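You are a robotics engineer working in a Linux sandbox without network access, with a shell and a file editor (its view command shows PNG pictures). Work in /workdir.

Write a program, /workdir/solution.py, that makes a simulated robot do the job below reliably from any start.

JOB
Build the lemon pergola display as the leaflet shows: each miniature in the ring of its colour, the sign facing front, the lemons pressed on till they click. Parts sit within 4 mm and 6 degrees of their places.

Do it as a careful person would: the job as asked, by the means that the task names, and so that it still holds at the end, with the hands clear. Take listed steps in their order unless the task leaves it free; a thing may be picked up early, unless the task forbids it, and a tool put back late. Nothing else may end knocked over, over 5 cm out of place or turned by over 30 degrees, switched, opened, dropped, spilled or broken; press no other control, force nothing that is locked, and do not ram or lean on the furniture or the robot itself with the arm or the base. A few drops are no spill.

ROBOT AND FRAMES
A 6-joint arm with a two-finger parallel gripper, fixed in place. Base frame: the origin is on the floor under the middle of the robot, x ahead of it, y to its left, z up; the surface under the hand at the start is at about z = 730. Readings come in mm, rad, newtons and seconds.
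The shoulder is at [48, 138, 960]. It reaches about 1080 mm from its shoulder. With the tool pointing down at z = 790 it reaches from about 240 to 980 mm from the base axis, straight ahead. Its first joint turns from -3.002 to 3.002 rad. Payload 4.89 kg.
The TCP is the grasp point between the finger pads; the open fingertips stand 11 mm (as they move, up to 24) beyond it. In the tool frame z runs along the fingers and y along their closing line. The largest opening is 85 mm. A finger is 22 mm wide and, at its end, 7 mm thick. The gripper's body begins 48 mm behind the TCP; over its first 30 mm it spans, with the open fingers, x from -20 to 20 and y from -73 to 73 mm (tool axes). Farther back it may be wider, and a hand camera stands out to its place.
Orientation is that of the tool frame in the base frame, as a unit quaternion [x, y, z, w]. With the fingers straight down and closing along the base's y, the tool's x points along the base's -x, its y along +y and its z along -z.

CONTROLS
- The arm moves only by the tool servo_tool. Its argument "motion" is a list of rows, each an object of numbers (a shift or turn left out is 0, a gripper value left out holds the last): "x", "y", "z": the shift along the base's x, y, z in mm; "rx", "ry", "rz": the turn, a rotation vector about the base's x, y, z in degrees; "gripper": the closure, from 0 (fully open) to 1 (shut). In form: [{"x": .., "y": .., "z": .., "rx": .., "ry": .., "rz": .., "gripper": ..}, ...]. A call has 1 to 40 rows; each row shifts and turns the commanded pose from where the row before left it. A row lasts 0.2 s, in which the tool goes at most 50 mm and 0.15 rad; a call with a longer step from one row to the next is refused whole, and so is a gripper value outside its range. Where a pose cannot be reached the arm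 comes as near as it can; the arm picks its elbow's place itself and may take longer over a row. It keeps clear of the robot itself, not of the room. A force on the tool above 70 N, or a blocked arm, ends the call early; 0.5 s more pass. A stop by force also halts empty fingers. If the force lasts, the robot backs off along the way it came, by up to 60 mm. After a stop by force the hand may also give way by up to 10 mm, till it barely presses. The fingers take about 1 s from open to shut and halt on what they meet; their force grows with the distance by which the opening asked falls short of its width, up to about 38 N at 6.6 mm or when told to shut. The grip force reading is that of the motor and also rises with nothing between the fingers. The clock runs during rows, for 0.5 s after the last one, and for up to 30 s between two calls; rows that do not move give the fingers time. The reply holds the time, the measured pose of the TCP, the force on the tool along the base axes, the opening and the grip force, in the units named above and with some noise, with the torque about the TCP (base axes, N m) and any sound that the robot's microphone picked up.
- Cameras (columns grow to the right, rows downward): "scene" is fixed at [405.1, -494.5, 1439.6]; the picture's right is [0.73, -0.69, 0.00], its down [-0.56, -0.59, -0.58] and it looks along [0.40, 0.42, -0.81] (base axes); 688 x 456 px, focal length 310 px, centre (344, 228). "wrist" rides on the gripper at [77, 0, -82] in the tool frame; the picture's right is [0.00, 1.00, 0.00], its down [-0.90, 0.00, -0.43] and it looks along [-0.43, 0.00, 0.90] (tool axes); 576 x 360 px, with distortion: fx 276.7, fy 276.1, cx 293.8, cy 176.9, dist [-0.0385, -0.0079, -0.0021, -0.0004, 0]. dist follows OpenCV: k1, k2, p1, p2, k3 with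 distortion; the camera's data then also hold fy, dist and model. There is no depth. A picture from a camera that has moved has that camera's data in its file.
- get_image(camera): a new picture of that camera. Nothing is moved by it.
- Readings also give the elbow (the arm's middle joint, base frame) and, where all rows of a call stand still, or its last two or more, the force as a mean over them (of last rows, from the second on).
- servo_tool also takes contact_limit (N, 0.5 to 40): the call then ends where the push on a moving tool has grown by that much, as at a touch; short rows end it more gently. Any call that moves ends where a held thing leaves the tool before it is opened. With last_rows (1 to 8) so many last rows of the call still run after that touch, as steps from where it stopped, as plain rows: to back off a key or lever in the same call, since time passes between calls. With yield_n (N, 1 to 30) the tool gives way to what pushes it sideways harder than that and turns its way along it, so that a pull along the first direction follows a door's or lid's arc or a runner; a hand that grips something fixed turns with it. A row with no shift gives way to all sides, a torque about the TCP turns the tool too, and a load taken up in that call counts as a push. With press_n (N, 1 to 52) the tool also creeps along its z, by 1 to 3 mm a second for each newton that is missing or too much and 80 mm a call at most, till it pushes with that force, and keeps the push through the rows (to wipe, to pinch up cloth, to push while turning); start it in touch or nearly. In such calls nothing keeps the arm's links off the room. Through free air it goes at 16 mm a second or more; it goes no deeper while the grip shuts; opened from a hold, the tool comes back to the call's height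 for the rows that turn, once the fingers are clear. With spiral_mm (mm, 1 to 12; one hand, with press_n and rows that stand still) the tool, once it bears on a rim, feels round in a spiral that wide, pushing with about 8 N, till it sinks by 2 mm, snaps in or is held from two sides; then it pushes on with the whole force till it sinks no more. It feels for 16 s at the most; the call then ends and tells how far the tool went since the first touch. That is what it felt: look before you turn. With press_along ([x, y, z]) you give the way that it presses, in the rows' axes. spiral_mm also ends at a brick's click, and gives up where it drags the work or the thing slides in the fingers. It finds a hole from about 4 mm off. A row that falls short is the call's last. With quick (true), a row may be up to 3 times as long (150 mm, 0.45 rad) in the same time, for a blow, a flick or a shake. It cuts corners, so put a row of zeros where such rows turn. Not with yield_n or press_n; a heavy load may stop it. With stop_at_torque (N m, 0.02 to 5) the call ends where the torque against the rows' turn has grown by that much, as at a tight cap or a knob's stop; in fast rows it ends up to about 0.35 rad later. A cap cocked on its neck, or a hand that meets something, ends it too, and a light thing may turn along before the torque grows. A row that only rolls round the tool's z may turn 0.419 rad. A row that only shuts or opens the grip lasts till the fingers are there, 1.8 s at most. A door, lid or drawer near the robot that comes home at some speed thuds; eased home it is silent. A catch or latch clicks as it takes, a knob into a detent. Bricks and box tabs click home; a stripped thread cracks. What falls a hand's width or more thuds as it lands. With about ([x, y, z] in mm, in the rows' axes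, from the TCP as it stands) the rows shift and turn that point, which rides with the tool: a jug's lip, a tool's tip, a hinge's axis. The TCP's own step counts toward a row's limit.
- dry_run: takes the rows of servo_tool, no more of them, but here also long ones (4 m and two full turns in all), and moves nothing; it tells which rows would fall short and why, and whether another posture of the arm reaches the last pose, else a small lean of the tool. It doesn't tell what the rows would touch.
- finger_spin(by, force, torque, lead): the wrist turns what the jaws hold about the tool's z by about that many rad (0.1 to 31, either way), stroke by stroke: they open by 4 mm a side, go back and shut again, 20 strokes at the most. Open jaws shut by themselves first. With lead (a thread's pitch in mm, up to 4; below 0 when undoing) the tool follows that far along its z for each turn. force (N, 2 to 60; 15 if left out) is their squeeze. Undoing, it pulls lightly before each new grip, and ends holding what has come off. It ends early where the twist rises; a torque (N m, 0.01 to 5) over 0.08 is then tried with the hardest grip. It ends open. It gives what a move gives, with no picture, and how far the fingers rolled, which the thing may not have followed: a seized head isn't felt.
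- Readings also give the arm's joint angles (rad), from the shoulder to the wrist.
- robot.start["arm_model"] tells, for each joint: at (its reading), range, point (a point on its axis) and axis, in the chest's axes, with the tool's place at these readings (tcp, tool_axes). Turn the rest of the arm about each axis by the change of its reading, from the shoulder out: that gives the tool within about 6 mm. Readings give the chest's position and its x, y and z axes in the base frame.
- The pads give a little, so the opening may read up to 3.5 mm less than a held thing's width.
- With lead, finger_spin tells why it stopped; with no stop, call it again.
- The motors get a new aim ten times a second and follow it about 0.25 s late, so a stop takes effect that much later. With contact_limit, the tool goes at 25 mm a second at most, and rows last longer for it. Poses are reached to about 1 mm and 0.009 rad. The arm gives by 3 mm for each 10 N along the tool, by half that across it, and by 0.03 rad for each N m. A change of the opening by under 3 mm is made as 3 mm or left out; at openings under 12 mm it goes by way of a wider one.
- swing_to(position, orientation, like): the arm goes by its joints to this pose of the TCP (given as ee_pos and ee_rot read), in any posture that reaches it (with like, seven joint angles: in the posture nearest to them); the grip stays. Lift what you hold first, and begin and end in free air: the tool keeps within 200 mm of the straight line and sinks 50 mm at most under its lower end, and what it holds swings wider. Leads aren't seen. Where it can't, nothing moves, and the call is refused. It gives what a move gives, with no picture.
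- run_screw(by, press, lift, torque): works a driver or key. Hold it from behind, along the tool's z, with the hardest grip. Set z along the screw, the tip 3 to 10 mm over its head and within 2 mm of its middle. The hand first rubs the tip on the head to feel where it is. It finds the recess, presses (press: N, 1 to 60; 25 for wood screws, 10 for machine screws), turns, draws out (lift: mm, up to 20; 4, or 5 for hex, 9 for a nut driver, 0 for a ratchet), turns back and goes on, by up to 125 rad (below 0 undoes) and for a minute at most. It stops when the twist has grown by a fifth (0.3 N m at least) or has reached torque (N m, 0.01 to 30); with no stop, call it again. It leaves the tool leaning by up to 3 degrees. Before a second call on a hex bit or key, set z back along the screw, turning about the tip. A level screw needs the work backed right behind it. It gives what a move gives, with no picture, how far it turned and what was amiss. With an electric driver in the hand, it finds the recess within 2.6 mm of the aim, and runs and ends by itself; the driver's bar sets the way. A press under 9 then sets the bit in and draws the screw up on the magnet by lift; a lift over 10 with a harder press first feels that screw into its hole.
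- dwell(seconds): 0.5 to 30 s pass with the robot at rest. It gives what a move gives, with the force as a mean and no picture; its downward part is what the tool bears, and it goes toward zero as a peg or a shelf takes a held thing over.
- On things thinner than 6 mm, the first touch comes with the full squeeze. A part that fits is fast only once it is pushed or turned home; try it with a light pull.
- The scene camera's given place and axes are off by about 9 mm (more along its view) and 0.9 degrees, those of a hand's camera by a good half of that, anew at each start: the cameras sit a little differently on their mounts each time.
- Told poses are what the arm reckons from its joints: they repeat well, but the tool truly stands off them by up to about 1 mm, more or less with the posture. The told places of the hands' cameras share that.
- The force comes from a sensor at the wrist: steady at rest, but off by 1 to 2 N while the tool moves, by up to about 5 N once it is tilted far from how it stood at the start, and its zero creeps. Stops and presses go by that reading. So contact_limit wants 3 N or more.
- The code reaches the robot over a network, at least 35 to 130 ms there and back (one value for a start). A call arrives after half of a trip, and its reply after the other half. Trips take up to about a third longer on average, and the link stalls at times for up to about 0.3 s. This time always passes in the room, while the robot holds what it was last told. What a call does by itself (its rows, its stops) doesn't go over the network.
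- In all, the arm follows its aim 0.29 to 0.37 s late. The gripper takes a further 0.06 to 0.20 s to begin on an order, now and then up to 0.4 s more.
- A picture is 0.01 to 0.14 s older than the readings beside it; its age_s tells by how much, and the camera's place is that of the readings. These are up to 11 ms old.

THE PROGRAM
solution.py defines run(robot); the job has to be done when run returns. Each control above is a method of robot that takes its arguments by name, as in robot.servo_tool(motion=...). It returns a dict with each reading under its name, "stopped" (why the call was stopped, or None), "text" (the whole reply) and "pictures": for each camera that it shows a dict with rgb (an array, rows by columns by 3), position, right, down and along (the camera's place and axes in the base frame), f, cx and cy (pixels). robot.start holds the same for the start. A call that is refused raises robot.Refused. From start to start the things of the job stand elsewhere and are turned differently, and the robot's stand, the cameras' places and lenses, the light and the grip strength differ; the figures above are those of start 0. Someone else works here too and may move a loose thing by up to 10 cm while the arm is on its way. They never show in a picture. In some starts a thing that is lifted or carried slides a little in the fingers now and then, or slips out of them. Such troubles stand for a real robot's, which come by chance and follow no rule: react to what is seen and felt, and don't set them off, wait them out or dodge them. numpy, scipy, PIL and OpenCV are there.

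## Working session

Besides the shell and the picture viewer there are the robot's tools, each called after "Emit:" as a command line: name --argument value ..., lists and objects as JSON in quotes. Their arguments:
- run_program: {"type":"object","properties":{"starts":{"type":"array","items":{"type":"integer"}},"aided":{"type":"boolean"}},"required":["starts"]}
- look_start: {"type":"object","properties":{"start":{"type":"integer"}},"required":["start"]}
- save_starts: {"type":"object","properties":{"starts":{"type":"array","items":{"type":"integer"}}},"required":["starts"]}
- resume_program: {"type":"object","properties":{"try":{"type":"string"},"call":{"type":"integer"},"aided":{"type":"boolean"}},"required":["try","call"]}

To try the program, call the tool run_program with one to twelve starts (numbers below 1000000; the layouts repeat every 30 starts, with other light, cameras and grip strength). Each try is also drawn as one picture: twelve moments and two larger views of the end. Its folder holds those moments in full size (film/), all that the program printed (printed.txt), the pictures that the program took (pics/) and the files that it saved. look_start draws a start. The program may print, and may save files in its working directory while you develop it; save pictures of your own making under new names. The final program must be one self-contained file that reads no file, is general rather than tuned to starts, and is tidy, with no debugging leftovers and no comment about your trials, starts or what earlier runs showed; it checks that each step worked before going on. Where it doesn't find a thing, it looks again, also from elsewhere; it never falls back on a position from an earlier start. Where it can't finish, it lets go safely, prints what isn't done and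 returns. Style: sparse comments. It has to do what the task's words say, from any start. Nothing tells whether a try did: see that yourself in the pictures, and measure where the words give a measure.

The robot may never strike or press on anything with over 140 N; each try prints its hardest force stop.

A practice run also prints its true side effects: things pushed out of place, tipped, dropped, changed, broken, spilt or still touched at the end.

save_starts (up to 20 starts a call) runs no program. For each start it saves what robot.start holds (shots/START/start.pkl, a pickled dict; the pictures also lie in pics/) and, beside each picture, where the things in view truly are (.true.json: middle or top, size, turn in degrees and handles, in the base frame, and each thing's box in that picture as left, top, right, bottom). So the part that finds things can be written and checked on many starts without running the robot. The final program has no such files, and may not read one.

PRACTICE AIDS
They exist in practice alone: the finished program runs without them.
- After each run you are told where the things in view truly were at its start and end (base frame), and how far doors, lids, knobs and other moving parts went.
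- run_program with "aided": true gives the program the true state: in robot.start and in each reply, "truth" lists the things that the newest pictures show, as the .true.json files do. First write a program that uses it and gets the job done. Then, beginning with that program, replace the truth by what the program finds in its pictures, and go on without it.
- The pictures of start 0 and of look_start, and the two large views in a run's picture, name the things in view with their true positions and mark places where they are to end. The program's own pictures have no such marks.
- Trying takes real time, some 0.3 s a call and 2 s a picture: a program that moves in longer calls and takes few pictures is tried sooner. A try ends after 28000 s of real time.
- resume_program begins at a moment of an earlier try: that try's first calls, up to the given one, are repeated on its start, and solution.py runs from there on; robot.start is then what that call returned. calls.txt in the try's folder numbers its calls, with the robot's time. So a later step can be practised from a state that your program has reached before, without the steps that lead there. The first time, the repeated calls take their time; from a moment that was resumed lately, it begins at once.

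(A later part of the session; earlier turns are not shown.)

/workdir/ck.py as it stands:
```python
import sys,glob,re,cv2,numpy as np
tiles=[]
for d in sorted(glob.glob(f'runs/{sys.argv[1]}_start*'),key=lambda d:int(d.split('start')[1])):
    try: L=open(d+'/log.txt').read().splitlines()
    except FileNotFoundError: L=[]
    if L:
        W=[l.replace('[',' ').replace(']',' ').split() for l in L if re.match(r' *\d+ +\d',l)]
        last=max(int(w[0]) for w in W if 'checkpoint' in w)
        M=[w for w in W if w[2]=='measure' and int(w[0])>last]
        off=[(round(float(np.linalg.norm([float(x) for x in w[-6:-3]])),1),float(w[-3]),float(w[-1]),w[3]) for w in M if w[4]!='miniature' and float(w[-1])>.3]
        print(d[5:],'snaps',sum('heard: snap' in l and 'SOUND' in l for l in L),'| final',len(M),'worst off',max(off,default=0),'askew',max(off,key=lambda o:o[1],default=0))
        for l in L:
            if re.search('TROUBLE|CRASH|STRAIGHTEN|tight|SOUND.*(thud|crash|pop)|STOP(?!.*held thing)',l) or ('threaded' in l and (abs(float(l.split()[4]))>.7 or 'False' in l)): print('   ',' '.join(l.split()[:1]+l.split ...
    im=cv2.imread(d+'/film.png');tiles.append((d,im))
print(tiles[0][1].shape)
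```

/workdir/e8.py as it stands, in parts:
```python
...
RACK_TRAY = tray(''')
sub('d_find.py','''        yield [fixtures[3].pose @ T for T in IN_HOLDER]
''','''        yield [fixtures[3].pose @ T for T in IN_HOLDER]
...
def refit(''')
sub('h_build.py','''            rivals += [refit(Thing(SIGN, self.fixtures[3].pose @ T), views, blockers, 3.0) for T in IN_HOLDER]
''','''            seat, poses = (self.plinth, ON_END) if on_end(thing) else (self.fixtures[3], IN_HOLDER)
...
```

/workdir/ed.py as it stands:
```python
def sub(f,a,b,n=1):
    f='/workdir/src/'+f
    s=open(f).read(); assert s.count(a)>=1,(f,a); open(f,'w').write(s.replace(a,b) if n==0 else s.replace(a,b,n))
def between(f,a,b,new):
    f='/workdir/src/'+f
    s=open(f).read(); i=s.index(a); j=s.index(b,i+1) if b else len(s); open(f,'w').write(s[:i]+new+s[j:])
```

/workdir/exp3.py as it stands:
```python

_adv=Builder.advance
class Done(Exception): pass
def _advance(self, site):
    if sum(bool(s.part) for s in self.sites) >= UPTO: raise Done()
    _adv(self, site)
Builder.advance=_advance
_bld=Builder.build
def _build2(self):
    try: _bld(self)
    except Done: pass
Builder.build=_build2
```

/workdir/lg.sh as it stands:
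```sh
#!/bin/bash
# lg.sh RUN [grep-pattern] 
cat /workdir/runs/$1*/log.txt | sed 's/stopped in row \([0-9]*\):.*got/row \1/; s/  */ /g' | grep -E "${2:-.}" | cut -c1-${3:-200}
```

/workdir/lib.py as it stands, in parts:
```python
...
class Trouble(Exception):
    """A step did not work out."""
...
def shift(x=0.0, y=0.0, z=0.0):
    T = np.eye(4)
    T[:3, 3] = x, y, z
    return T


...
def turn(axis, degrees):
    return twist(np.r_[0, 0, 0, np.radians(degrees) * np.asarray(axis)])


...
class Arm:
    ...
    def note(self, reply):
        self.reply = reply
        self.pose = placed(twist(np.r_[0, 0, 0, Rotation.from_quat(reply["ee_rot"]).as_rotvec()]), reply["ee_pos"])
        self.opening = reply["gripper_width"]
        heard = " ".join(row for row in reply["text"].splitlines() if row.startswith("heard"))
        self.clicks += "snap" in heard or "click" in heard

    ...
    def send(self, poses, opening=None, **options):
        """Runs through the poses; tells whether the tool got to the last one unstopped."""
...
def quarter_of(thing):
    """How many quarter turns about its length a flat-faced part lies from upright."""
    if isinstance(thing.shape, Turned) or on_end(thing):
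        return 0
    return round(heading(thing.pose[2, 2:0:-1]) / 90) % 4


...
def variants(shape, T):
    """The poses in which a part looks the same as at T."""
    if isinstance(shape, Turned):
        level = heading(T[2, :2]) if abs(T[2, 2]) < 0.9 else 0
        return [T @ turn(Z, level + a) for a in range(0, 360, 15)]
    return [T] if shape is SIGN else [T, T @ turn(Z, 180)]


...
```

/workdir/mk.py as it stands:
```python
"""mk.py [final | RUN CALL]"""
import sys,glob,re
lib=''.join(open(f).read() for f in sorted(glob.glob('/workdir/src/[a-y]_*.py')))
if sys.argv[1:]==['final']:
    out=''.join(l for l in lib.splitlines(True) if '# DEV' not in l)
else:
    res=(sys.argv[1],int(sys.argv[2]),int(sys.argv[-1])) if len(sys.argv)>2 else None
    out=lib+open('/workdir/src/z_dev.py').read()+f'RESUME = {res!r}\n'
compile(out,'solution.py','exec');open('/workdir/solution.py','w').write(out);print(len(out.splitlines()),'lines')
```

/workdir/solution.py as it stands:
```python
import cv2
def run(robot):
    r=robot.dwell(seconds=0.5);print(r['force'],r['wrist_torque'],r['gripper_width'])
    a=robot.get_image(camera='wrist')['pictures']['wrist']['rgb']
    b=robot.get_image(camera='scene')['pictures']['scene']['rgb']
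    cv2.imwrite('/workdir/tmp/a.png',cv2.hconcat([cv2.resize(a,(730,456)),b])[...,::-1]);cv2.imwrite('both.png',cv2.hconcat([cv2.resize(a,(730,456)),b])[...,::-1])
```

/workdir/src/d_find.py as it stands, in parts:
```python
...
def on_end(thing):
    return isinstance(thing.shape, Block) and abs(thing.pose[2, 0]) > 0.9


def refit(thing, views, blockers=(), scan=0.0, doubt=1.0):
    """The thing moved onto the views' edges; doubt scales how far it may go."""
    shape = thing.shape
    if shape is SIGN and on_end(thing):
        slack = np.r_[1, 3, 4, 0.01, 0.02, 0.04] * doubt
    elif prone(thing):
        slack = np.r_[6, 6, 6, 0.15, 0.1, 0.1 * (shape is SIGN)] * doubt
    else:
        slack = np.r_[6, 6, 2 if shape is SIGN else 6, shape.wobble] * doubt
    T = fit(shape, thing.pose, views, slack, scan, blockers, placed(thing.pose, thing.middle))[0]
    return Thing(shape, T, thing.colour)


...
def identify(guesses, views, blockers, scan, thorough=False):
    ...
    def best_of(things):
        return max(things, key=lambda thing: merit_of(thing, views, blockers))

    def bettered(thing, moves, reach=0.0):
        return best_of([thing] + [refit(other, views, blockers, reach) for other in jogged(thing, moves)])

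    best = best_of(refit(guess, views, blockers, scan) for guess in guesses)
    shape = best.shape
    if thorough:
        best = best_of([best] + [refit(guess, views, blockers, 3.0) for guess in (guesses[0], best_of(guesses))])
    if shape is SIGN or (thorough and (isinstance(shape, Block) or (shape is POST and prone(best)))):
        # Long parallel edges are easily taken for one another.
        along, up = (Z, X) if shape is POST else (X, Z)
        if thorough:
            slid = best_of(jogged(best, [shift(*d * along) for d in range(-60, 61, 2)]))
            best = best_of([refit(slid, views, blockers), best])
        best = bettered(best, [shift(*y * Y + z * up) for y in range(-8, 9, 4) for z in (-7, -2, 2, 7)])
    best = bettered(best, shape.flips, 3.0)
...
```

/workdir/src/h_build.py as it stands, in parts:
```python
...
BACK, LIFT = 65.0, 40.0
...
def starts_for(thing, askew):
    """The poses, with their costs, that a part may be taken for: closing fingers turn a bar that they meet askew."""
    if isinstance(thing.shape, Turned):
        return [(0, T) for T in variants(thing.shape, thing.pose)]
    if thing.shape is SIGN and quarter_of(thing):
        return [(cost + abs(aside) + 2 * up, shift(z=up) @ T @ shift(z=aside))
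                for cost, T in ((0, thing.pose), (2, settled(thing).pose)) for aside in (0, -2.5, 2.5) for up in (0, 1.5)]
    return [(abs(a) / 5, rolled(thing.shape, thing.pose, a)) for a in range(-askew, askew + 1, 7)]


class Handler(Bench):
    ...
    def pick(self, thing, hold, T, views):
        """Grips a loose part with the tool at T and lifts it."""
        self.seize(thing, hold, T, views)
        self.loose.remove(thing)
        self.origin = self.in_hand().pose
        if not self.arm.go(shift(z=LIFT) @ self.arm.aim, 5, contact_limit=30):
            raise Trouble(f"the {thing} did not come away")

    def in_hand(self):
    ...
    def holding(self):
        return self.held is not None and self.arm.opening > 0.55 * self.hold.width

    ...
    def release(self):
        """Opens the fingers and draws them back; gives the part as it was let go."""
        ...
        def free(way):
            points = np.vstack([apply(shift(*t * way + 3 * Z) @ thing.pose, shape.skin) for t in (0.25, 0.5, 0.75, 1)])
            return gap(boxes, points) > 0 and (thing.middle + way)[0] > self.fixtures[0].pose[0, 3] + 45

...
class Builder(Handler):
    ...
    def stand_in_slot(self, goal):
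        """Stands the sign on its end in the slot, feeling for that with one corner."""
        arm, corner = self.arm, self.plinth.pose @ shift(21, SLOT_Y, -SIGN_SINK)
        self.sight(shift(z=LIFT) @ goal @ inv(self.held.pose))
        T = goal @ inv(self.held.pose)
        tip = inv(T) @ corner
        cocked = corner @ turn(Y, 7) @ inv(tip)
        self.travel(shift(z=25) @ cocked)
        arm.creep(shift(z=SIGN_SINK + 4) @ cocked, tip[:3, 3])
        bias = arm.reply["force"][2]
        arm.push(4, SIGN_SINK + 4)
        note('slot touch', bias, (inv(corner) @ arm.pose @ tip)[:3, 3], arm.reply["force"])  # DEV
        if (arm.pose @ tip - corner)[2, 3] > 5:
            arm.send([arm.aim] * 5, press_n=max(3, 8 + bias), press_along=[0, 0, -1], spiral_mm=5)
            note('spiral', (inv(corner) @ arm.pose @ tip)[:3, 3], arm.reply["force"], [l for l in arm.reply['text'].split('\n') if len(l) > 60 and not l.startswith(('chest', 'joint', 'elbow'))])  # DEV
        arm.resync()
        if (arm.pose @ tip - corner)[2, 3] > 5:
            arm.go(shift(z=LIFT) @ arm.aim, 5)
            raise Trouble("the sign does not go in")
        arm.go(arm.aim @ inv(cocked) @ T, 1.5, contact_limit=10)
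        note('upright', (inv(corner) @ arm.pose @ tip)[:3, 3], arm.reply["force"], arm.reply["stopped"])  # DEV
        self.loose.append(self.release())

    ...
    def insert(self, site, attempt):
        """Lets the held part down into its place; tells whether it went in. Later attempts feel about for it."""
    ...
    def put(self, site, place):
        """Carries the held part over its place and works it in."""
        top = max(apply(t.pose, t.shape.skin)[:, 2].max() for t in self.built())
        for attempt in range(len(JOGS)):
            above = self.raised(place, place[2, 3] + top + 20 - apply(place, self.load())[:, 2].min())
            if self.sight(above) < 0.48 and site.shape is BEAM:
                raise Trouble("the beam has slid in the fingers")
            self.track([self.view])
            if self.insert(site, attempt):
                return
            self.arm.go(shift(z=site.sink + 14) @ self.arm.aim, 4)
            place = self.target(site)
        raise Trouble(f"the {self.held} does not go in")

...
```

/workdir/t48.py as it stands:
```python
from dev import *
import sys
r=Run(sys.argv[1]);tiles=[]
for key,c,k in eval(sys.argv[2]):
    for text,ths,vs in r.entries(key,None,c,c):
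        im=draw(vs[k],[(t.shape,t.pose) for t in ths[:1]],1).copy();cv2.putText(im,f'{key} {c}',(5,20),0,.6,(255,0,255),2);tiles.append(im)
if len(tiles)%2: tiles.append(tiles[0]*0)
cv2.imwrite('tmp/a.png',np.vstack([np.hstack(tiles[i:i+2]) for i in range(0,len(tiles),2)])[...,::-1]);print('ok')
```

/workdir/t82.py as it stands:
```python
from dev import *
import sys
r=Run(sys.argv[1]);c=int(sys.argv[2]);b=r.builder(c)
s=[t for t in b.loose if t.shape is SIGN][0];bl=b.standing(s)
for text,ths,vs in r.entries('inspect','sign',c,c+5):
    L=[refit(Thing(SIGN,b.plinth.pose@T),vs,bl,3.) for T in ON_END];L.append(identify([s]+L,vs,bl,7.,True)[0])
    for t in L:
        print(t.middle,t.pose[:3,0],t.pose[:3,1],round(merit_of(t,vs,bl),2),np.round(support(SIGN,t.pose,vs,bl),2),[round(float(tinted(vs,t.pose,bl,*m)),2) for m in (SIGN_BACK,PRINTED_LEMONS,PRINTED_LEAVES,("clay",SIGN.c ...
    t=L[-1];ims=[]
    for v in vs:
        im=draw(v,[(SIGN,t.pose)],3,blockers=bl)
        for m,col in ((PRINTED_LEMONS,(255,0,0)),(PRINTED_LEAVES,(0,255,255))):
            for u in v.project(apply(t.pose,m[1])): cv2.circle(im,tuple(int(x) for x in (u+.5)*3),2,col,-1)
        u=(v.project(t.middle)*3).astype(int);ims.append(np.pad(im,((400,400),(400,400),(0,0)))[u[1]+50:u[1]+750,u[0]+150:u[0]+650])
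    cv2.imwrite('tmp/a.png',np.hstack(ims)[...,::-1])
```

View /workdir/runs/065_start9/both.png

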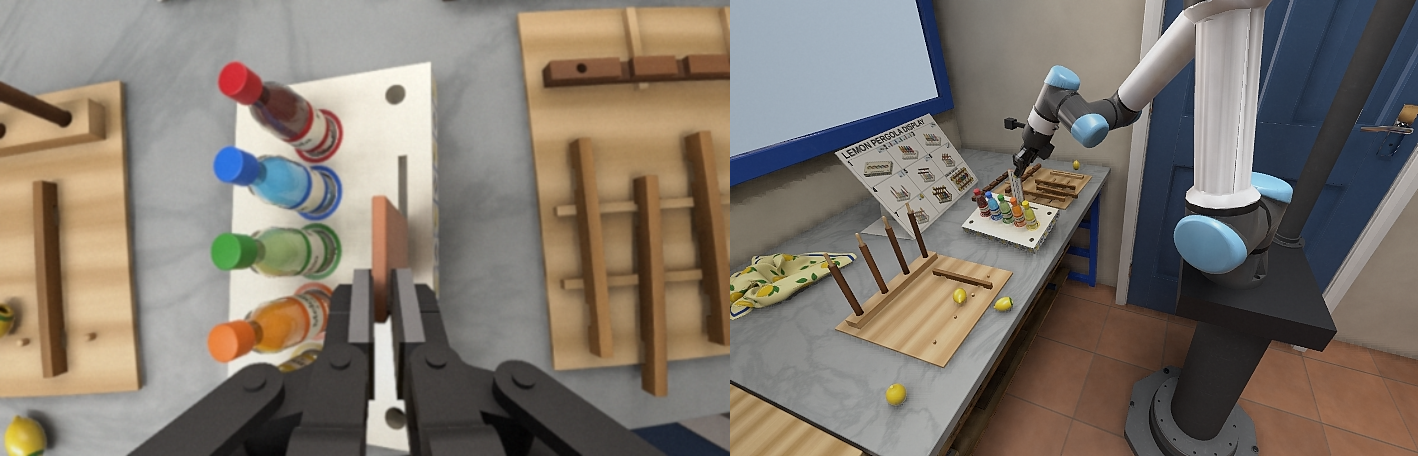

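```bash
cd /workdir && python3 - <<'E'
from ed import *
sub('h_build.py','''        if not self.arm.go(shift(z=LIFT) @ self.arm.aim, 5, contact_limit=30):
            raise Trouble(f"the {thing} did not come away")
''','''        if not self.draw_out(LIFT):
            self.loose.append(self.release())
            raise Trouble(f"the {thing} did not come away")

    def draw_out(self, height):
        """Lifts the held part with a light pull, rocking it where it binds; tells whether it came free."""
        arm, start = self.arm, self.arm.aim
        for rock in (0, 0.7, 1.4, 2, 2):
            rises = np.arange(height, arm.aim[2, 3] - start[2, 3], -1 if rock else -5)[:0:-1]
            poses = [shift(z=z) @ start @ shift(y=rock * np.sin(z)) @ turn(Z, rock * np.sin(1.6 * z)) for z in rises]
            if arm.send(poses + [shift(z=height) @ start], contact_limit=8):
                return True
            note('BINDS', self.held, rock, (arm.pose - start)[:3, 3], arm.reply["force"], arm.reply["stopped"])  # DEV
            if not self.holding():
                raise Trouble(f"the {self.held} has slipped out")
        return False
''')
sub('h_build.py','''            if self.insert(site, attempt):
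                return
            self.arm.go(shift(z=site.sink + 14) @ self.arm.aim, 4)
''','''            if self.insert(site, attempt) or not self.draw_out(site.sink + 14):
                return
''')
sub('h_build.py','''        if (arm.pose @ tip - corner)[2, 3] > 5:
            arm.go(shift(z=LIFT) @ arm.aim, 5)
            raise''','''        if (arm.pose @ tip - corner)[2, 3] > 5 and self.draw_out(LIFT):
            raise''')
sub('d_find.py','''        if thorough:
            slid =''','''        if thorough and not on_end(best):
            slid =''')
sub('d_find.py','np.r_[1, 3, 4, 0.01, 0.02, 0.04]','np.r_[0.2, 3, 4, 0.01, 0.02, 0.04]')
E
python3 t82.py 064_start2 253 | tail -1;python3 t82.py 064_start5 249 | tail -1; python3 t82.py 062 275 | tail -1; python3 t82.py 064_start9 354 | tail -1;  python3 mk.py 064_start9 354 && cat exp3.py >> solution.py && echo "UPTO=6;MAX_TROUBLES=1" >> solution.py
```

```text
[573.21  65.69 813.11] [ 0.13 -0.04  0.99] [-0.94  0.31  0.14] 0.53 [  0.66 224.  ] [0.0, 0.59, 0.08, 0.33, 0.96]
[ 491.94 -162.77  811.64] [-0.14 -0.02 -0.99] [ 0.97  0.21 -0.14] 0.86 [  0.65 224.  ] [0.0, 1.0, 0.57, 0.0, 0.95]
[668.41 -94.1  813.32] [ 0.01  0.05 -1.  ] [-0.23 -0.97 -0.05] 0.88 [  0.67 224.  ] [0.0, 0.91, 0.57, 0.04, 0.95]
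2397 linesTraceback (most recent call last):
  File "/workdir/t82.py", line 3, in <module>
    r=Run(sys.argv[1]);c=int(sys.argv[2]);b=r.builder(c)
                                            ~~~~~~~~~^^^
  File "/workdir/dev.py", line 62, in builder
    c=s.d['ck'][call];b=Builder.__new__(Builder);b.arm=Arm.__new__(Arm);b.arm.kin=Kinematics.__new__(Kinematics);b.arm.kin.__dict__.update(c['model'])
      ~~~~~~~~~^^^^^^
KeyError: 253
```

Emit:
resume_program --try "064_start9" --call 354

```text
start 9: the program ran to its end; ended at 864 s after 59 calls; force stops 0; side effects: none; picture: runs/066_start9/film.png
truly, at the start (base frame, mm): tiled pergola plinth middle [683.0, -33.0, 744.0], turned -13.0 degrees; chestnut post middle [809.0, 371.0, 831.0], turned -89.0 degrees; chestnut post middle [810.0, 303.0, 831.0], turned -89.0 degrees; chestnut post middle [811.0, 235.0, 831.0], turned -89.0 degrees; chestnut post middle [812.0, 167.0, 831.0], turned -89.0 degrees; notched beam middle [898.0, -309.0, 738.0], turned 89.0 degrees; notched beam middle [795.0, -379.0, 754.0], turned -93.0 degrees; pergola rafter middle [658.0, -257.0, 754.0], turned -93.0 degrees; pergola rafter middle [623.0, -301.0, 754.0], turned -96.0 degrees; pergola rafter middle [653.0, -357.0, 754.0], turned -93.0 degrees; pergola rafter middle [651.0, -407.0, 754.0], turned -93.0 degrees; lemon display miniature middle [716.0, 210.0, 789.0], turned -76.0 degrees; melon display miniature middle [713.0, 381.0, 789.0], turned -109.0 degrees; pistachio display miniature middle [717.0, 153.0, 789.0], turned -65.0 degrees; aniseed display miniature middle [715.0, 267.0, 789.0], turned -87.0 degrees; berry display miniature middle [714.0, 324.0, 789.0], turned -98.0 degrees
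truly, at the end (base frame, mm): tiled pergola plinth middle [683.0, -33.0, 744.0], turned -13.0 degrees; chestnut post middle [809.0, 371.0, 831.0], turned -89.0 degrees; chestnut post middle [810.0, 303.0, 831.0], turned -89.0 degrees; chestnut post middle [811.0, 235.0, 831.0], turned -89.0 degrees; chestnut post middle [812.0, 167.0, 831.0], turned -89.0 degrees; notched beam middle [898.0, -309.0, 738.0], turned 89.0 degrees; notched beam middle [795.0, -380.0, 754.0], turned -92.0 degrees; pergola rafter middle [657.0, -259.0, 754.0], turned -92.0 degrees; pergola rafter middle [623.0, -302.0, 754.0], turned -96.0 degrees; pergola rafter middle [653.0, -359.0, 754.0], turned -92.0 degrees; pergola rafter middle [677.0, 197.0, 746.0], turned -89.0 degrees; lemon display miniature middle [601.0, -9.0, 801.0], turned -105.0 degrees; melon display miniature middle [641.0, -19.0, 801.0], turned -152.0 degrees; pistachio display miniature middle [683.0, -29.0, 801.0], turned -86.0 degrees; aniseed display miniature middle [725.0, -38.0, 801.0], turned -117.0 degrees; berry display miniature middle [767.0, -49.0, 801.0], turned -126.0 degrees
Not placed: 1 x sign, 4 x post, 2 x beam, 4 x rafter, 4 x lemon; the sign did not come away.
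calls 413 cpu 40
```

```bash
cd /workdir && ./lg.sh 066 . 220 | grep -v "in hand 0\.\|creep" | head -40
```

```text
 356 734.9 --- checkpoint 5 cpu 0.85
 360 746.6 inspect sign [668.4 -94.4 813.2] [0.3 -2.6 -0.1] tilt 89.67 merit 0.92
 360 746.6 plan 16.54 tilts 30.20 60.00 open 19 [-73.4 0.0 44.5]
 363 758.2 hover [0.1 0.1 0.0] merit 0.06
 365 763.2 shut 6.80 [4.8 0.3 1.1] [0.3 0.6 -0.2]
 366 764.3 BINDS sign 0 [0.6 0.4 -0.0] [3.6 0.5 1.5] row 3
 367 766.0 BINDS sign 0.70 [0.6 1.1 0.1] [3.1 0.2 1.1] row 5
 368 767.7 BINDS sign 1.40 [0.3 0.8 0.3] [3.9 0.8 0.7] row 5
 369 769.6 BINDS sign 2 [1.0 2.5 0.9] [2.6 0.8 -0.2] row 6
 370 771.3 BINDS sign 2 [1.1 3.0 1.1] [2.9 1.4 -0.5] row 5
 372 774.6 TROUBLE the sign did not come away
 396 800.8 surveyed 15 15 [-0.1 -0.2 -0.0]
 396 800.8 --- checkpoint 5 cpu 32.02
 400 828.0 inspect sign [666.8 -99.1 812.8] [-0.8 -0.7 -1.2] tilt 89.80 merit 0.81
 400 828.0 plan 17.62 tilts 31.60 60.00 open 19 [-73.4 0.0 47.0]
 403 840.5 hover [-0.0 -0.0 -0.0] merit 0.06
 405 845.6 shut 6.80 [1.0 0.5 1.5] [0.3 1.3 -0.1]
 406 846.7 BINDS sign 0 [0.6 1.5 1.6] [2.0 0.2 2.8] row 2
 407 848.7 BINDS sign 0.70 [0.9 1.5 1.7] [1.9 -0.2 0.2] row 7
 408 850.4 BINDS sign 1.40 [1.2 2.6 1.9] [2.9 -0.4 -2.6] row 5
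 409 852.2 BINDS sign 2 [1.7 4.7 5.4] [2.6 -1.9 -1.1] row 6
 410 853.8 BINDS sign 2 [1.6 1.9 5.5] [3.1 0.5 -3.7] row 5
 412 858.2 TROUBLE the sign did not come away
```

```bash
cd /workdir && for s in 2 5 9 14 19 24; do grep "shut [4-7]\." runs/064_start$s/log.txt | cut -c1-80; echo; done; python3 t48.py 066_start9 "[('inspect',360,0),('inspect',360,1)]"; python3 t82.py 066 356 | tail -1
```

```text
 202  342.9 shut 5.10 [-0.1 -0.6 0.5] [-0.3 0.4 0.3]
 262  505.6 shut 4.80 [0.1 -1.1 -1.2] [0.1 0.2 0.0]

 166  306.6 shut 5.20 [-0.3 1.0 0.6] [0.0 0.1 -0.1]
 258  563.1 shut 5.20 [-3.2 2.8 -0.4] [-0.3 -0.2 0.1]

 213  392.2 shut 5.30 [1.3 0.9 0.7] [-1.5 -0.0 0.0]
 363  762.0 shut 6.80 [3.7 0.4 1.3] [-0.1 1.2 -0.6]

 207  409.6 shut 5.20 [-0.9 1.5 0.0] [0.6 0.2 0.5]
 322  721.9 shut 6.40 [-0.6 -0.1 0.8] [-0.4 0.1 -0.2]
 345  774.9 shut 5.20 [-0.8 -0.9 -3.9] [0.4 0.0 0.4]

 185  354.6 shut 5.20 [0.8 1.8 0.0] [-0.4 0.1 0.4]
 220  434.4 shut 5.20 [-0.1 1.1 -0.4] [-0.0 0.2 0.2]

 180  341.2 shut 5.30 [0.3 -0.2 -0.1] [-0.6 -0.6 1.2]
 246  455.6 shut 5.30 [0.3 1.8 0.4] [-0.0 0.8 0.2]

ok
[668.4  -94.39 813.22] [ 0.01  0.05 -1.  ] [-0.23 -0.97 -0.05] 0.92 [  0.71 224.  ] [0.0, 0.92, 0.59, 0.02, 0.95]
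```

View /workdir/tmp/a.png

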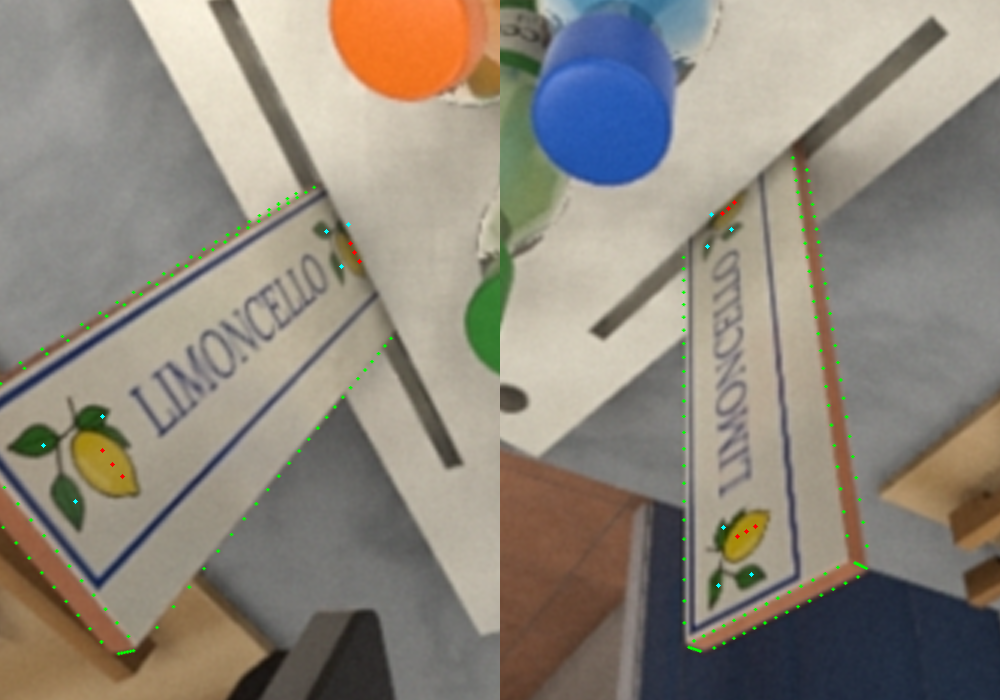

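```bash
cd /workdir && python3 - <<'E'
from ed import *
sub('h_build.py','''    if isinstance(thing.shape, Turned):
        return [(0, T) for T in variants(thing.shape, thing.pose)]
    if thing.shape is SIGN and quarter_of(thing):
''','''    if isinstance(thing.shape, Turned) or (thing.shape is SIGN and quarter_of(thing) % 2 == 0):
        return [(0, T) for T in variants(thing.shape, thing.pose)]
    if thing.shape is SIGN:
''')
E
python3 mk.py 064_start9 354 && cat exp3.py >> solution.py && echo "UPTO=6;MAX_TROUBLES=1" >> solution.py
```

```text
2397 lines
```

Emit:
resume_program --try "064_start9" --call 354

```text
start 9: the program ran to its end; ended at 798 s after 31 calls; force stops 0; side effects: none; picture: runs/067_start9/film.png
truly, at the start (base frame, mm): tiled pergola plinth middle [683.0, -33.0, 744.0], turned -13.0 degrees; chestnut post middle [809.0, 371.0, 831.0], turned -89.0 degrees; chestnut post middle [810.0, 303.0, 831.0], turned -89.0 degrees; chestnut post middle [811.0, 235.0, 831.0], turned -89.0 degrees; chestnut post middle [812.0, 167.0, 831.0], turned -89.0 degrees; notched beam middle [898.0, -309.0, 738.0], turned 89.0 degrees; notched beam middle [795.0, -379.0, 754.0], turned -93.0 degrees; pergola rafter middle [658.0, -257.0, 754.0], turned -93.0 degrees; pergola rafter middle [623.0, -301.0, 754.0], turned -96.0 degrees; pergola rafter middle [653.0, -357.0, 754.0], turned -93.0 degrees; pergola rafter middle [651.0, -407.0, 754.0], turned -93.0 degrees; lemon display miniature middle [716.0, 210.0, 789.0], turned -76.0 degrees; melon display miniature middle [713.0, 381.0, 789.0], turned -109.0 degrees; pistachio display miniature middle [717.0, 153.0, 789.0], turned -65.0 degrees; aniseed display miniature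 middle [715.0, 267.0, 789.0], turned -87.0 degrees; berry display miniature middle [714.0, 324.0, 789.0], turned -98.0 degrees
truly, at the end (base frame, mm): tiled pergola plinth middle [683.0, -33.0, 744.0], turned -13.0 degrees; chestnut post middle [809.0, 371.0, 831.0], turned -89.0 degrees; chestnut post middle [810.0, 303.0, 831.0], turned -89.0 degrees; chestnut post middle [811.0, 235.0, 831.0], turned -89.0 degrees; chestnut post middle [812.0, 167.0, 831.0], turned -89.0 degrees; notched beam middle [898.0, -309.0, 738.0], turned 89.0 degrees; notched beam middle [795.0, -380.0, 754.0], turned -92.0 degrees; pergola rafter middle [657.0, -259.0, 754.0], turned -92.0 degrees; pergola rafter middle [623.0, -302.0, 754.0], turned -96.0 degrees; pergola rafter middle [653.0, -359.0, 754.0], turned -92.0 degrees; pergola rafter middle [677.0, 197.0, 746.0], turned -89.0 degrees; lemon display miniature middle [601.0, -8.0, 801.0], turned -105.0 degrees; melon display miniature middle [641.0, -19.0, 801.0], turned -152.0 degrees; pistachio display miniature middle [683.0, -29.0, 801.0], turned -86.0 degrees; aniseed display miniature middle [724.0, -38.0, 801.0], turned -117.0 degrees; berry display miniature middle [767.0, -49.0, 801.0], turned -127.0 degrees
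Not placed: 4 x post, 2 x beam, 4 x rafter, 4 x lemon; a part would not stay in its place.
calls 385 cpu 8
```

```bash
cd /workdir && ./lg.sh 067 . 220 | grep -v "in hand 0\.\|creep\|track" | head -40; python3 ck.py 064_start2 | tail -3
```

```text
 356 734.9 --- checkpoint 5 cpu 0.45
 360 746.6 inspect sign [667.9 -94.2 813.2] [-0.2 -2.4 -0.2] tilt 89.87 merit 0.88
 360 746.6 plan 18.14 tilts 30.00 60.00 open 19 [-73.4 0.0 44.5]
 363 756.3 hover [0.6 0.4 0.0] merit 0.06
 365 761.5 shut 4.80 [2.1 -2.2 1.2] [0.3 -0.1 -0.1]
 370 770.2 in hand 0 [0.0 -0.0 -0.0] [-0.1 0.0 -0.1] merit 0.51
 378 784.9 led in -1.00 None [2.7 -3.1 0.4] [0.1 0.4 0.2]
 379 786.8 lowered high -0.45 [-0.2 0.8] [3.0 -2.4 1.4] [0.1 0.3 0.2]
 384 795.1 measure sign [-0.2 0.7 -0.5] 0.96 merit 0.56
 384 795.1 --- checkpoint 6 cpu 7.54Traceback (most recent call last):
  File "/workdir/ck.py", line 15, in <module>
    print(tiles[0][1].shape)
          ~~~~~^^^
IndexError: list index out of range
```

```bash
cd /workdir && python3 mk.py && cat ck.py
```

```text
2397 lines
import sys,glob,re,cv2,numpy as np
tiles=[]
for d in sorted(glob.glob(f'runs/{sys.argv[1]}_start*'),key=lambda d:int(d.split('start')[1])):
    try: L=open(d+'/log.txt').read().splitlines()
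    except FileNotFoundError: L=[]
    if L:
        W=[l.replace('[',' ').replace(']',' ').split() for l in L if re.match(r' *\d+ +\d',l)]
        last=max(int(w[0]) for w in W if 'checkpoint' in w)
        M=[w for w in W if w[2]=='measure' and int(w[0])>last]
        off=[(round(float(np.linalg.norm([float(x) for x in w[-6:-3]])),1),float(w[-3]),float(w[-1]),w[3]) for w in M if w[4]!='miniature' and float(w[-1])>.3]
        print(d[5:],'snaps',sum('heard: snap' in l and 'SOUND' in l for l in L),'| final',len(M),'worst off',max(off,default=0),'askew',max(off,key=lambda o:o[1],default=0))
        for l in L:
            if re.search('TROUBLE|CRASH|STRAIGHTEN|tight|SOUND.*(thud|crash|pop)|STOP(?!.*held thing)',l) or ('threaded' in l and (abs(float(l.split()[4]))>.7 or 'False' in l)): print('   ',' '.join(l.split()[:1]+l.split()[2:])[:110])
    im=cv2.imread(d+'/film.png');tiles.append((d,im))
print(tiles[0][1].shape)
```

Emit:
run_program --starts '[54,57,58,59,85,86]'

```text
start 54: the program ran to its end; ended at 1090 s after 622 calls; force stops 0; side effects: none; picture: runs/068_start54/film.png
truly, at the start (base frame, mm): tiled pergola plinth middle [688.0, -157.0, 744.0], turned 169.0 degrees; chestnut post middle [805.0, 258.0, 831.0], turned -95.0 degrees; chestnut post middle [800.0, 190.0, 831.0], turned -95.0 degrees; chestnut post middle [795.0, 122.0, 831.0], turned -95.0 degrees; chestnut post middle [789.0, 55.0, 831.0], turned -95.0 degrees; notched beam middle [847.0, -452.0, 754.0], turned -84.0 degrees; notched beam middle [800.0, -457.0, 754.0], turned -84.0 degrees; pergola rafter middle [646.0, -358.0, 754.0], turned -84.0 degrees; pergola rafter middle [617.0, -658.0, 738.0], turned -118.0 degrees; pergola rafter middle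 [657.0, -458.0, 754.0], turned -84.0 degrees; pergola rafter middle [629.0, -547.0, 746.0], turned 88.0 degrees; lemon display miniature middle [707.0, 118.0, 789.0], turned 96.0 degrees; melon display miniature middle [701.0, 288.0, 789.0], turned -169.0 degrees; pistachio display miniature middle [693.0, 50.0, 789.0], turned -71.0 degrees; aniseed display miniature middle [703.0, 164.0, 789.0], turned -93.0 degrees; berry display miniature middle [696.0, 209.0, 789.0], turned -3.0 degrees
truly, at the end (base frame, mm): tiled pergola plinth middle [688.0, -157.0, 744.0], turned 169.0 degrees; chestnut post middle [786.0, -232.0, 829.0], turned -136.0 degrees; chestnut post middle [591.0, -81.0, 829.0], turned -121.0 degrees; chestnut post middle [807.0, -123.0, 829.0], turned -121.0 degrees; chestnut post middle [570.0, -189.0, 829.0], turned -121.0 degrees; notched beam middle [677.0, -211.0, 901.0], turned -11.0 degrees; notched beam middle [698.0, -103.0, 901.0], turned -11.0 degrees; pergola rafter middle [758.0, -170.0, 905.0], turned 169.0 degrees; pergola rafter middle [665.0, -153.0, 905.0], turned -11.0 degrees; pergola rafter middle [712.0, -162.0, 905.0], turned 169.0 degrees; pergola rafter middle [617.0, -144.0, 905.0], turned -11.0 degrees; lemon display miniature middle [772.0, -178.0, 801.0], turned 115.0 degrees; melon display miniature middle [729.0, -169.0, 801.0], turned 150.0 degrees; pistachio display miniature middle [687.0, -161.0, 801.0], turned -96.0 degrees; aniseed display miniature middle [645.0, -153.0, 801.0], turned -178.0 degrees; berry display miniature middle [602.0, -145.0, 801.0], turned -44.0 degrees
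All parts are placed.
calls 622 cpu 130

start 57: the program ran to its end; ended at 1084 s after 605 calls; force stops 0; side effects: none; picture: runs/068_start57/film.png
truly, at the start (base frame, mm): tiled pergola plinth middle [785.0, 10.0, 744.0], turned -175.0 degrees; chestnut post middle [848.0, 421.0, 831.0], turned -90.0 degrees; chestnut post middle [848.0, 353.0, 831.0], turned -90.0 degrees; chestnut post middle [848.0, 285.0, 831.0], turned -90.0 degrees; chestnut post middle [848.0, 217.0, 831.0], turned -90.0 degrees; notched beam middle [896.0, -313.0, 754.0], turned -88.0 degrees; notched beam middle [848.0, -315.0, 754.0], turned -88.0 degrees; pergola rafter middle [701.0, -206.0, 754.0], turned -88.0 degrees; pergola rafter middle [703.0, -256.0, 754.0], turned -88.0 degrees; pergola rafter middle [671.0, -308.0, 754.0], turned 98.0 degrees; pergola rafter middle [708.0, -356.0, 754.0], turned -88.0 degrees; lemon display miniature middle [753.0, 262.0, 789.0], turned -77.0 degrees; melon display miniature middle [753.0, 433.0, 789.0], turned -110.0 degrees; pistachio display miniature middle [753.0, 205.0, 789.0], turned -66.0 degrees; aniseed display miniature middle [753.0, 319.0, 789.0], turned -88.0 degrees; berry display miniature middle [753.0, 376.0, 789.0], turned -99.0 degrees
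truly, at the end (base frame, mm): tiled pergola plinth middle [785.0, 10.0, 744.0], turned -175.0 degrees; chestnut post middle [680.0, -54.0, 829.0], turned -130.0 degrees; chestnut post middle [890.0, 75.0, 829.0], turned -115.0 degrees; chestnut post middle [899.0, -35.0, 829.0], turned -115.0 degrees; chestnut post middle [671.0, 56.0, 829.0], turned -100.0 degrees; notched beam middle [790.0, -44.0, 901.0], turned 5.0 degrees; notched beam middle [780.0, 66.0, 901.0], turned 5.0 degrees; pergola rafter middle [857.0, 17.0, 905.0], turned -175.0 degrees; pergola rafter middle [809.0, 13.0, 905.0], turned -175.0 degrees; pergola rafter middle [714.0, 5.0, 905.0], turned 5.0 degrees; pergola rafter middle [761.0, 8.0, 905.0], turned -175.0 degrees; lemon display miniature middle [872.0, 13.0, 801.0], turned -87.0 degrees; melon display miniature middle [828.0, 10.0, 801.0], turned -136.0 degrees; pistachio display miniature middle [785.0, 6.0, 801.0], turned -91.0 degrees; aniseed display miniature middle [742.0, 2.0, 801.0], turned -113.0 degrees; berry display miniature middle [699.0, -1.0, 801.0], turned -124.0 degrees
All parts are placed.
calls 605 cpu 109

start 58: the program ran to its end; ended at 1077 s after 618 calls; force stops 0; side effects: none; picture: runs/068_start58/film.png
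truly, at the start (base frame, mm): tiled pergola plinth middle [694.0, -111.0, 744.0], turned 158.0 degrees; chestnut post middle [798.0, 321.0, 831.0], turned -90.0 degrees; chestnut post middle [798.0, 253.0, 831.0], turned -90.0 degrees; chestnut post middle [798.0, 185.0, 831.0], turned -90.0 degrees; chestnut post middle [798.0, 117.0, 831.0], turned -90.0 degrees; notched beam middle [847.0, -439.0, 754.0], turned -93.0 degrees; notched beam middle [882.0, -438.0, 738.0], turned -91.0 degrees; pergola rafter middle [692.0, -313.0, 754.0], turned 76.0 degrees; pergola rafter middle [661.0, -363.0, 754.0], turned -93.0 degrees; pergola rafter middle [617.0, -419.0, 753.0], turned -86.0 degrees; pergola rafter middle [655.0, -463.0, 754.0], turned -93.0 degrees; lemon display miniature middle [703.0, 162.0, 789.0], turned -77.0 degrees; melon display miniature middle [703.0, 333.0, 789.0], turned -110.0 degrees; pistachio display miniature middle [714.0, 102.0, 789.0], turned -59.0 degrees; aniseed display miniature middle [703.0, 219.0, 789.0], turned -88.0 degrees; berry display miniature middle [703.0, 276.0, 789.0], turned -99.0 degrees
truly, at the end (base frame, mm): tiled pergola plinth middle [694.0, -111.0, 744.0], turned 158.0 degrees; chestnut post middle [816.0, -102.0, 829.0], turned -127.0 degrees; chestnut post middle [571.0, -120.0, 829.0], turned -127.0 degrees; chestnut post middle [612.0, -19.0, 829.0], turned -98.0 degrees; notched beam middle [714.0, -60.0, 901.0], turned -22.0 degrees; notched beam middle [673.0, -162.0, 901.0], turned -22.0 degrees; pergola rafter middle [760.0, -138.0, 905.0], turned 158.0 degrees; pergola rafter middle [716.0, -120.0, 905.0], turned 158.0 degrees; pergola rafter middle [627.0, -84.0, 905.0], turned 158.0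 degrees; pergola rafter middle [672.0, -102.0, 905.0], turned 158.0 degrees; lemon display miniature middle [772.0, -148.0, 801.0], turned -99.0 degrees; melon display miniature middle [731.0, -132.0, 801.0], turned -148.0 degrees; pistachio display miniature middle [691.0, -115.0, 801.0], turned -81.0 degrees; aniseed display miniature middle [651.0, -99.0, 801.0], turned -125.0 degrees; berry display miniature middle [612.0, -83.0, 801.0], turned -136.0 degrees; pergola sign middle [716.0, -55.0, 769.0], turned 158.0 degrees
All parts are placed.
calls 618 cpu 115

start 59: the program ran to its end; ended at 1215 s after 698 calls; force stops 0; side effects: none; picture: runs/068_start59/film.png
truly, at the start (base frame, mm): tiled pergola plinth middle [684.0, -137.0, 744.0], turned -86.0 degrees; chestnut post middle [748.0, 271.0, 831.0], turned -90.0 degrees; chestnut post middle [748.0, 203.0, 831.0], turned -90.0 degrees; chestnut post middle [748.0, 135.0, 831.0], turned -90.0 degrees; chestnut post middle [748.0, 67.0, 831.0], turned -90.0 degrees; notched beam middle [818.0, -428.0, 754.0], turned 101.0 degrees; notched beam middle [763.0, -458.0, 754.0], turned -90.0 degrees; pergola rafter middle [661.0, -327.0, 753.0], turned -67.0 degrees; pergola rafter middle [657.0, -408.0, 754.0], turned 93.0 degrees; pergola rafter middle [621.0, -444.0, 754.0], turned -90.0 degrees; pergola rafter middle [622.0, -494.0, 754.0], turned -90.0 degrees; lemon display miniature middle [653.0, 112.0, 789.0], turned -77.0 degrees; melon display miniature middle [634.0, 285.0, 789.0], turned 52.0 degrees; pistachio display miniature middle [653.0, 55.0, 789.0], turned -66.0 degrees; aniseed display miniature middle [653.0, 169.0, 789.0], turned -88.0 degrees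; berry display miniature middle [653.0, 226.0, 789.0], turned -99.0 degrees
truly, at the end (base frame, mm): tiled pergola plinth middle [684.0, -137.0, 744.0], turned -86.0 degrees; chestnut post middle [636.0, -251.0, 829.0], turned -132.0 degrees; chestnut post middle [746.0, -243.0, 829.0], turned -116.0 degrees; chestnut post middle [621.0, -31.0, 829.0], turned -101.0 degrees; chestnut post middle [731.0, -24.0, 829.0], turned -101.0 degrees; notched beam middle [628.0, -141.0, 901.0], turned 94.0 degrees; notched beam middle [738.0, -133.0, 901.0], turned -86.0 degrees; pergola rafter middle [682.0, -113.0, 905.0], turned 94.0 degrees; pergola rafter middle [684.0, -161.0, 905.0], turned -86.0 degrees; pergola rafter middle [689.0, -209.0, 905.0], turned -86.0 degrees; pergola rafter middle [679.0, -66.0, 905.0], turned -86.0 degrees; lemon display miniature middle [683.0, -51.0, 801.0], turned -88.0 degrees; melon display miniature middle [686.0, -95.0, 801.0], turned 101.0 degrees; pistachio display miniature middle [688.0, -136.0, 801.0], turned -106.0 degrees; aniseed display miniature middle [692.0, -180.0, 801.0], turned -144.0 degrees; berry display miniature middle [695.0, -223.0, 801.0], turned -155.0 degrees
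All parts are placed.
calls 698 cpu 177

start 85: the program ran to its end; ended at 1748 s after 892 calls; force stops 0; side effects: none; picture: runs/068_start85/film.png
truly, at the start (base frame, mm): tiled pergola plinth middle [605.0, -33.0, 744.0], turned 156.0 degrees; chestnut post middle [681.0, 380.0, 831.0], turned -89.0 degrees; chestnut post middle [682.0, 312.0, 831.0], turned -89.0 degrees; chestnut post middle [682.0, 244.0, 831.0], turned -89.0 degrees; chestnut post middle [683.0, 176.0, 831.0], turned -89.0 degrees; notched beam middle [798.0, -408.0, 738.0], turned 88.0 degrees; notched beam middle [706.0, -383.0, 754.0], turned -94.0 degrees; pergola rafter middle [602.0, -221.0, 744.0], turned -107.0 degrees; pergola rafter middle [568.0, -309.0, 754.0], turned -94.0 degrees; pergola rafter middle [545.0, -367.0, 754.0], turned 87.0 degrees; pergola rafter middle [562.0, -409.0, 754.0], turned -94.0 degrees; lemon display miniature middle [587.0, 220.0, 789.0], turned -76.0 degrees; melon display miniature middle [586.0, 391.0, 789.0], turned -109.0 degrees; pistachio display miniature middle [588.0, 163.0, 789.0], turned -65.0 degrees; aniseed display miniature middle [587.0, 277.0, 789.0], turned -87.0 degrees; berry display miniature middle [586.0, 334.0, 789.0], turned -98.0 degrees
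truly, at the end (base frame, mm): tiled pergola plinth middle [605.0, -33.0, 744.0], turned 156.0 degrees; chestnut post middle [482.0, -38.0, 829.0], turned -144.0 degrees; chestnut post middle [728.0, -27.0, 829.0], turned -129.0 degrees; chestnut post middle [526.0, 62.0, 829.0], turned -114.0 degrees; chestnut post middle [684.0, -127.0, 829.0], turned -107.0 degrees; notched beam middle [583.0, -83.0, 901.0], turned -24.0 degrees; notched beam middle [627.0, 17.0, 901.0], turned 156.0 degrees; pergola rafter middle [539.0, -4.0, 905.0], turned -24.0 degrees; pergola rafter middle [671.0, -61.0, 905.0], turned -24.0 degrees; pergola rafter middle [627.0, -43.0, 905.0], turned 156.0 degrees; pergola rafter middle [583.0, -23.0, 905.0], turned -24.0 degrees; lemon display miniature middle [682.0, -72.0, 801.0], turned -100.0 degrees; melon display miniature middle [642.0, -54.0, 801.0], turned -148.0 degrees; pistachio display miniature middle [603.0, -38.0, 801.0], turned -75.0 degrees; aniseed display miniature middle [563.0, -19.0, 801.0], turned -114.0 degrees; berry display miniature middle [523.0, -3.0, 801.0], turned -138.0 degrees
Not placed: 1 x sign; the sign is not where it was.
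calls 892 cpu 497

start 86: the program ran to its end; ended at 1417 s after 814 calls; force stops 0; side effects: none; picture: runs/068_start86/film.png
truly, at the start (base frame, mm): tiled pergola plinth middle [689.0, 68.0, 744.0], turned -89.0 degrees; chestnut post middle [806.0, 469.0, 831.0], turned -90.0 degrees; chestnut post middle [806.0, 401.0, 831.0], turned -90.0 degrees; chestnut post middle [806.0, 333.0, 831.0], turned -90.0 degrees; chestnut post middle [806.0, 265.0, 831.0], turned -90.0 degrees; notched beam middle [853.0, -279.0, 754.0], turned -92.0 degrees; notched beam middle [805.0, -277.0, 754.0], turned -92.0 degrees; pergola rafter middle [692.0, -105.0, 735.0], turned 78.0 degrees; pergola rafter middle [665.0, -209.0, 754.0], turned -92.0 degrees; pergola rafter middle [694.0, -259.0, 754.0], turned -99.0 degrees; pergola rafter middle [662.0, -308.0, 754.0], turned -92.0 degrees; lemon display miniature middle [711.0, 310.0, 789.0], turned -77.0 degrees; melon display miniature middle [711.0, 481.0, 789.0], turned -110.0 degrees; pistachio display miniature middle [711.0, 253.0, 789.0], turned -66.0 degrees; aniseed display miniature middle [711.0, 367.0, 789.0], turned -88.0 degrees; berry display miniature middle [711.0, 424.0, 789.0], turned -99.0 degrees
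truly, at the end (base frame, mm): tiled pergola plinth middle [689.0, 68.0, 744.0], turned -89.0 degrees; chestnut post middle [741.0, 179.0, 829.0], turned -118.0 degrees; chestnut post middle [631.0, 176.0, 829.0], turned -103.0 degrees; chestnut post middle [637.0, -43.0, 829.0], turned -117.0 degrees; notched beam middle [634.0, 67.0, 901.0], turned 91.0 degrees; notched beam middle [744.0, 69.0, 901.0], turned -89.0 degrees; pergola rafter middle [691.0, -4.0, 905.0], turned -88.0 degrees; pergola rafter middle [687.0, 139.0, 905.0], turned -89.0 degrees; pergola rafter middle [689.0, 92.0, 905.0], turned -89.0 degrees; pergola rafter middle [690.0, 44.0, 905.0], turned -89.0 degrees; lemon display miniature middle [692.0, 154.0, 801.0], turned -91.0 degrees; melon display miniature middle [692.0, 111.0, 801.0], turned 162.0 degrees; pistachio display miniature middle [693.0, 69.0, 801.0], turned -129.0 degrees; aniseed display miniature middle [694.0, 26.0, 801.0], turned -147.0 degrees; berry display miniature middle [695.0, -17.0, 801.0], turned -157.0 degrees; pergola sign middle [628.0, 66.0, 769.0], turned -89.0 degrees
All parts are placed.
calls 814 cpu 176
```

```bash
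cd /workdir && python3 ck.py 068; grep -H BINDS runs/068_*/log.txt | cut -c1-150; ./lg.sh 068_start85 "sign|checkp|TROUBLE|surveyed|SOUND|led in|levelled" 150 | head -70
```

```text
068_start54 snaps 4 | final 16 worst off (1.2, 1.29, 0.72, 'lemon') askew (0.6, 1.79, 0.69, 'lemon')
068_start57 snaps 4 | final 16 worst off (1.1, 0.12, 0.85, 'rafter') askew (0.9, 1.39, 0.99, 'sign')
068_start58 snaps 4 | final 16 worst off (1.5, 0.84, 0.98, 'sign') askew (0.8, 2.65, 0.63, 'lemon')
068_start59 snaps 4 | final 16 worst off (1.3, 1.8, 0.84, 'sign') askew (1.3, 1.8, 0.84, 'sign')
    403 gauge [0.3 -0.8 0.7 0.8] STRAIGHTEN
    484 TROUBLE the rafter is not where it was
068_start85 snaps 4 | final 0 worst off 0 askew 0
    325 TROUBLE the arm was stopped on its way (stopped in row 4: the held thing left the tool; the commanded pose
    525 TROUBLE the arm was stopped on its way (stopped in row 4: the held thing left the tool; the commanded pose
    745 TROUBLE the sign can't be taken
    773 TROUBLE the sign is not where it was
    805 TROUBLE no sign is to be seen
    831 TROUBLE the sign is not where it was
    859 TROUBLE the sign is not where it was
    891 TROUBLE no sign is to be seen
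068_start86 snaps 4 | final 16 worst off (1.6, 2.7, 0.64, 'lemon') askew (1.6, 2.7, 0.64, 'lemon')
    362 TROUBLE the post does not go in
(1000, 1280, 3)
 29 31.6 --- checkpoint 0 cpu 39.66
 51 103.2 --- checkpoint 0 cpu 43.35
 79 147.7 --- checkpoint 1 cpu 46.63
 105 195.4 --- checkpoint 2 cpu 49.01
 131 237.4 --- checkpoint 3 cpu 51.19
 157 284.5 --- checkpoint 4 cpu 53.49
 181 325.8 --- checkpoint 5 cpu 55.58
 185 336.1 inspect sign [557.3 -479.9 758.8] [0.6 -1.8 -2.2] tilt 4.19 merit 0.85
 203 372.5 led in 1.00 None [-0.6 -0.2 -0.8] [0.0 -0.1 0.0]
 209 380.3 measure sign [0.2 0.1 -1.2] 0.82 merit 0.79
 209 380.3 --- checkpoint 6 cpu 60.75
 234 429.9 --- checkpoint 7 cpu 63.36
 257 472.1 --- checkpoint 8 cpu 65.72
 283 513.8 --- checkpoint 9 cpu 67.74
 306 561.9 --- checkpoint 10 cpu 69.87
 325 604.6 TROUBLE the arm was stopped on its way (stopped in row 4: the held thing left the tool; the commanded pose is now the measured one)
 349 627.1 surveyed 10 10 [-0.1 -0.2 0.2]
 349 627.1 --- checkpoint 10 cpu 95.98
 383 715.9 --- checkpoint 11 cpu 102.06
 413 784.5 --- checkpoint 11 cpu 118.00
 450 850.2 --- checkpoint 12 cpu 124.74
 480 901.8 --- checkpoint 13 cpu 129.48
 510 951.4 --- checkpoint 14 cpu 133.77
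 525 980.2 TROUBLE the arm was stopped on its way (stopped in row 4: the held thing left the tool; the commanded pose is now the measured one)
 549 1002.8 surveyed 6 6 [0.1 -0.1 0.1]
 549 1002.8 --- checkpoint 14 cpu 143.23
 579 1059.7 --- checkpoint 15 cpu 147.54
 607 1105.6 --- checkpoint 16 cpu 152.35
 632 1151.6 SOUND heard: snap
 637 1157.4 --- checkpoint 17 cpu 157.53
 663 1198.2 SOUND heard: snap
 668 1204.6 --- checkpoint 18 cpu 162.84
 695 1249.9 SOUND heard: snap
 700 1255.9 --- checkpoint 19 cpu 167.51
 726 1302.9 SOUND heard: snap
 731 1308.5 --- checkpoint 20 cpu 171.33
 737 1318.2 measure sign [0.2 1.2 -4.1] 0.61 merit 0.59
 741 1330.7 measure sign [0.4 1.5 -4.2] 0.23 merit 0.50
 741 1330.7 --- checkpoint 19 cpu 177.43
 741 1330.7 hemmed in sign [628.2 21.0 765.3] 30.00
 745 1340.2 inspect sign [632.5 27.3 770.4] [4.3 6.3 5.1] tilt 72.34 merit 0.60
 745 1340.2 slide sign 2.20 [19.9 45.9 0.0]
 745 1340.2 TROUBLE the sign can't be taken
 769 1395.9 surveyed 1 1 [0.2 -0.4 -0.1]
 769 1395.9 --- checkpoint 19 cpu 258.70
 769 1395.9 hemmed in sign [626.4 12.1 812.5] 30.00
 773 1431.4 inspect sign [629.7 32.7 812.5] [3.3 20.6 -0.0] tilt 89.81 merit 0.03
 773 1431.4 TROUBLE the sign is not where it was
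 805 1495.0 surveyed 0 1 [-0.2 -0.1 0.1]
 805 1495.0 --- checkpoint 19 cpu 331.12
 805 1495.0 TROUBLE no sign is to be seen
 827 1545.1 surveyed 1 1 [0.0 0.1 -0.3]
 827 1545.1 --- checkpoint 19 cpu 372.71
 831 1583.8 inspect sign [430.3 571.7 739.4] [-1.9 -0.0 0.1] tilt 127.02 merit 0.20
 831 1583.8 TROUBLE the sign is not where it was
 855 1614.8 surveyed 1 1 [0.0 -0.1 0.0]
 855 1614.8 --- checkpoint 19 cpu 417.10
 855 1614.8 hemmed in sign [627.0 11.5 812.3] 30.00
 859 1650.4 inspect sign [604.5 -47.1 757.1] [-22.5 -58.6 -55.3] tilt 95.66 merit 0.05
 859 1650.4 TROUBLE the sign is not where it was
 891 1714.4 surveyed 0 1 [-0.0 -0.2 0.3]
 891 1714.4 --- checkpoint 19 cpu 496.76
 891 1714.4 TROUBLE no sign is to be seen
```

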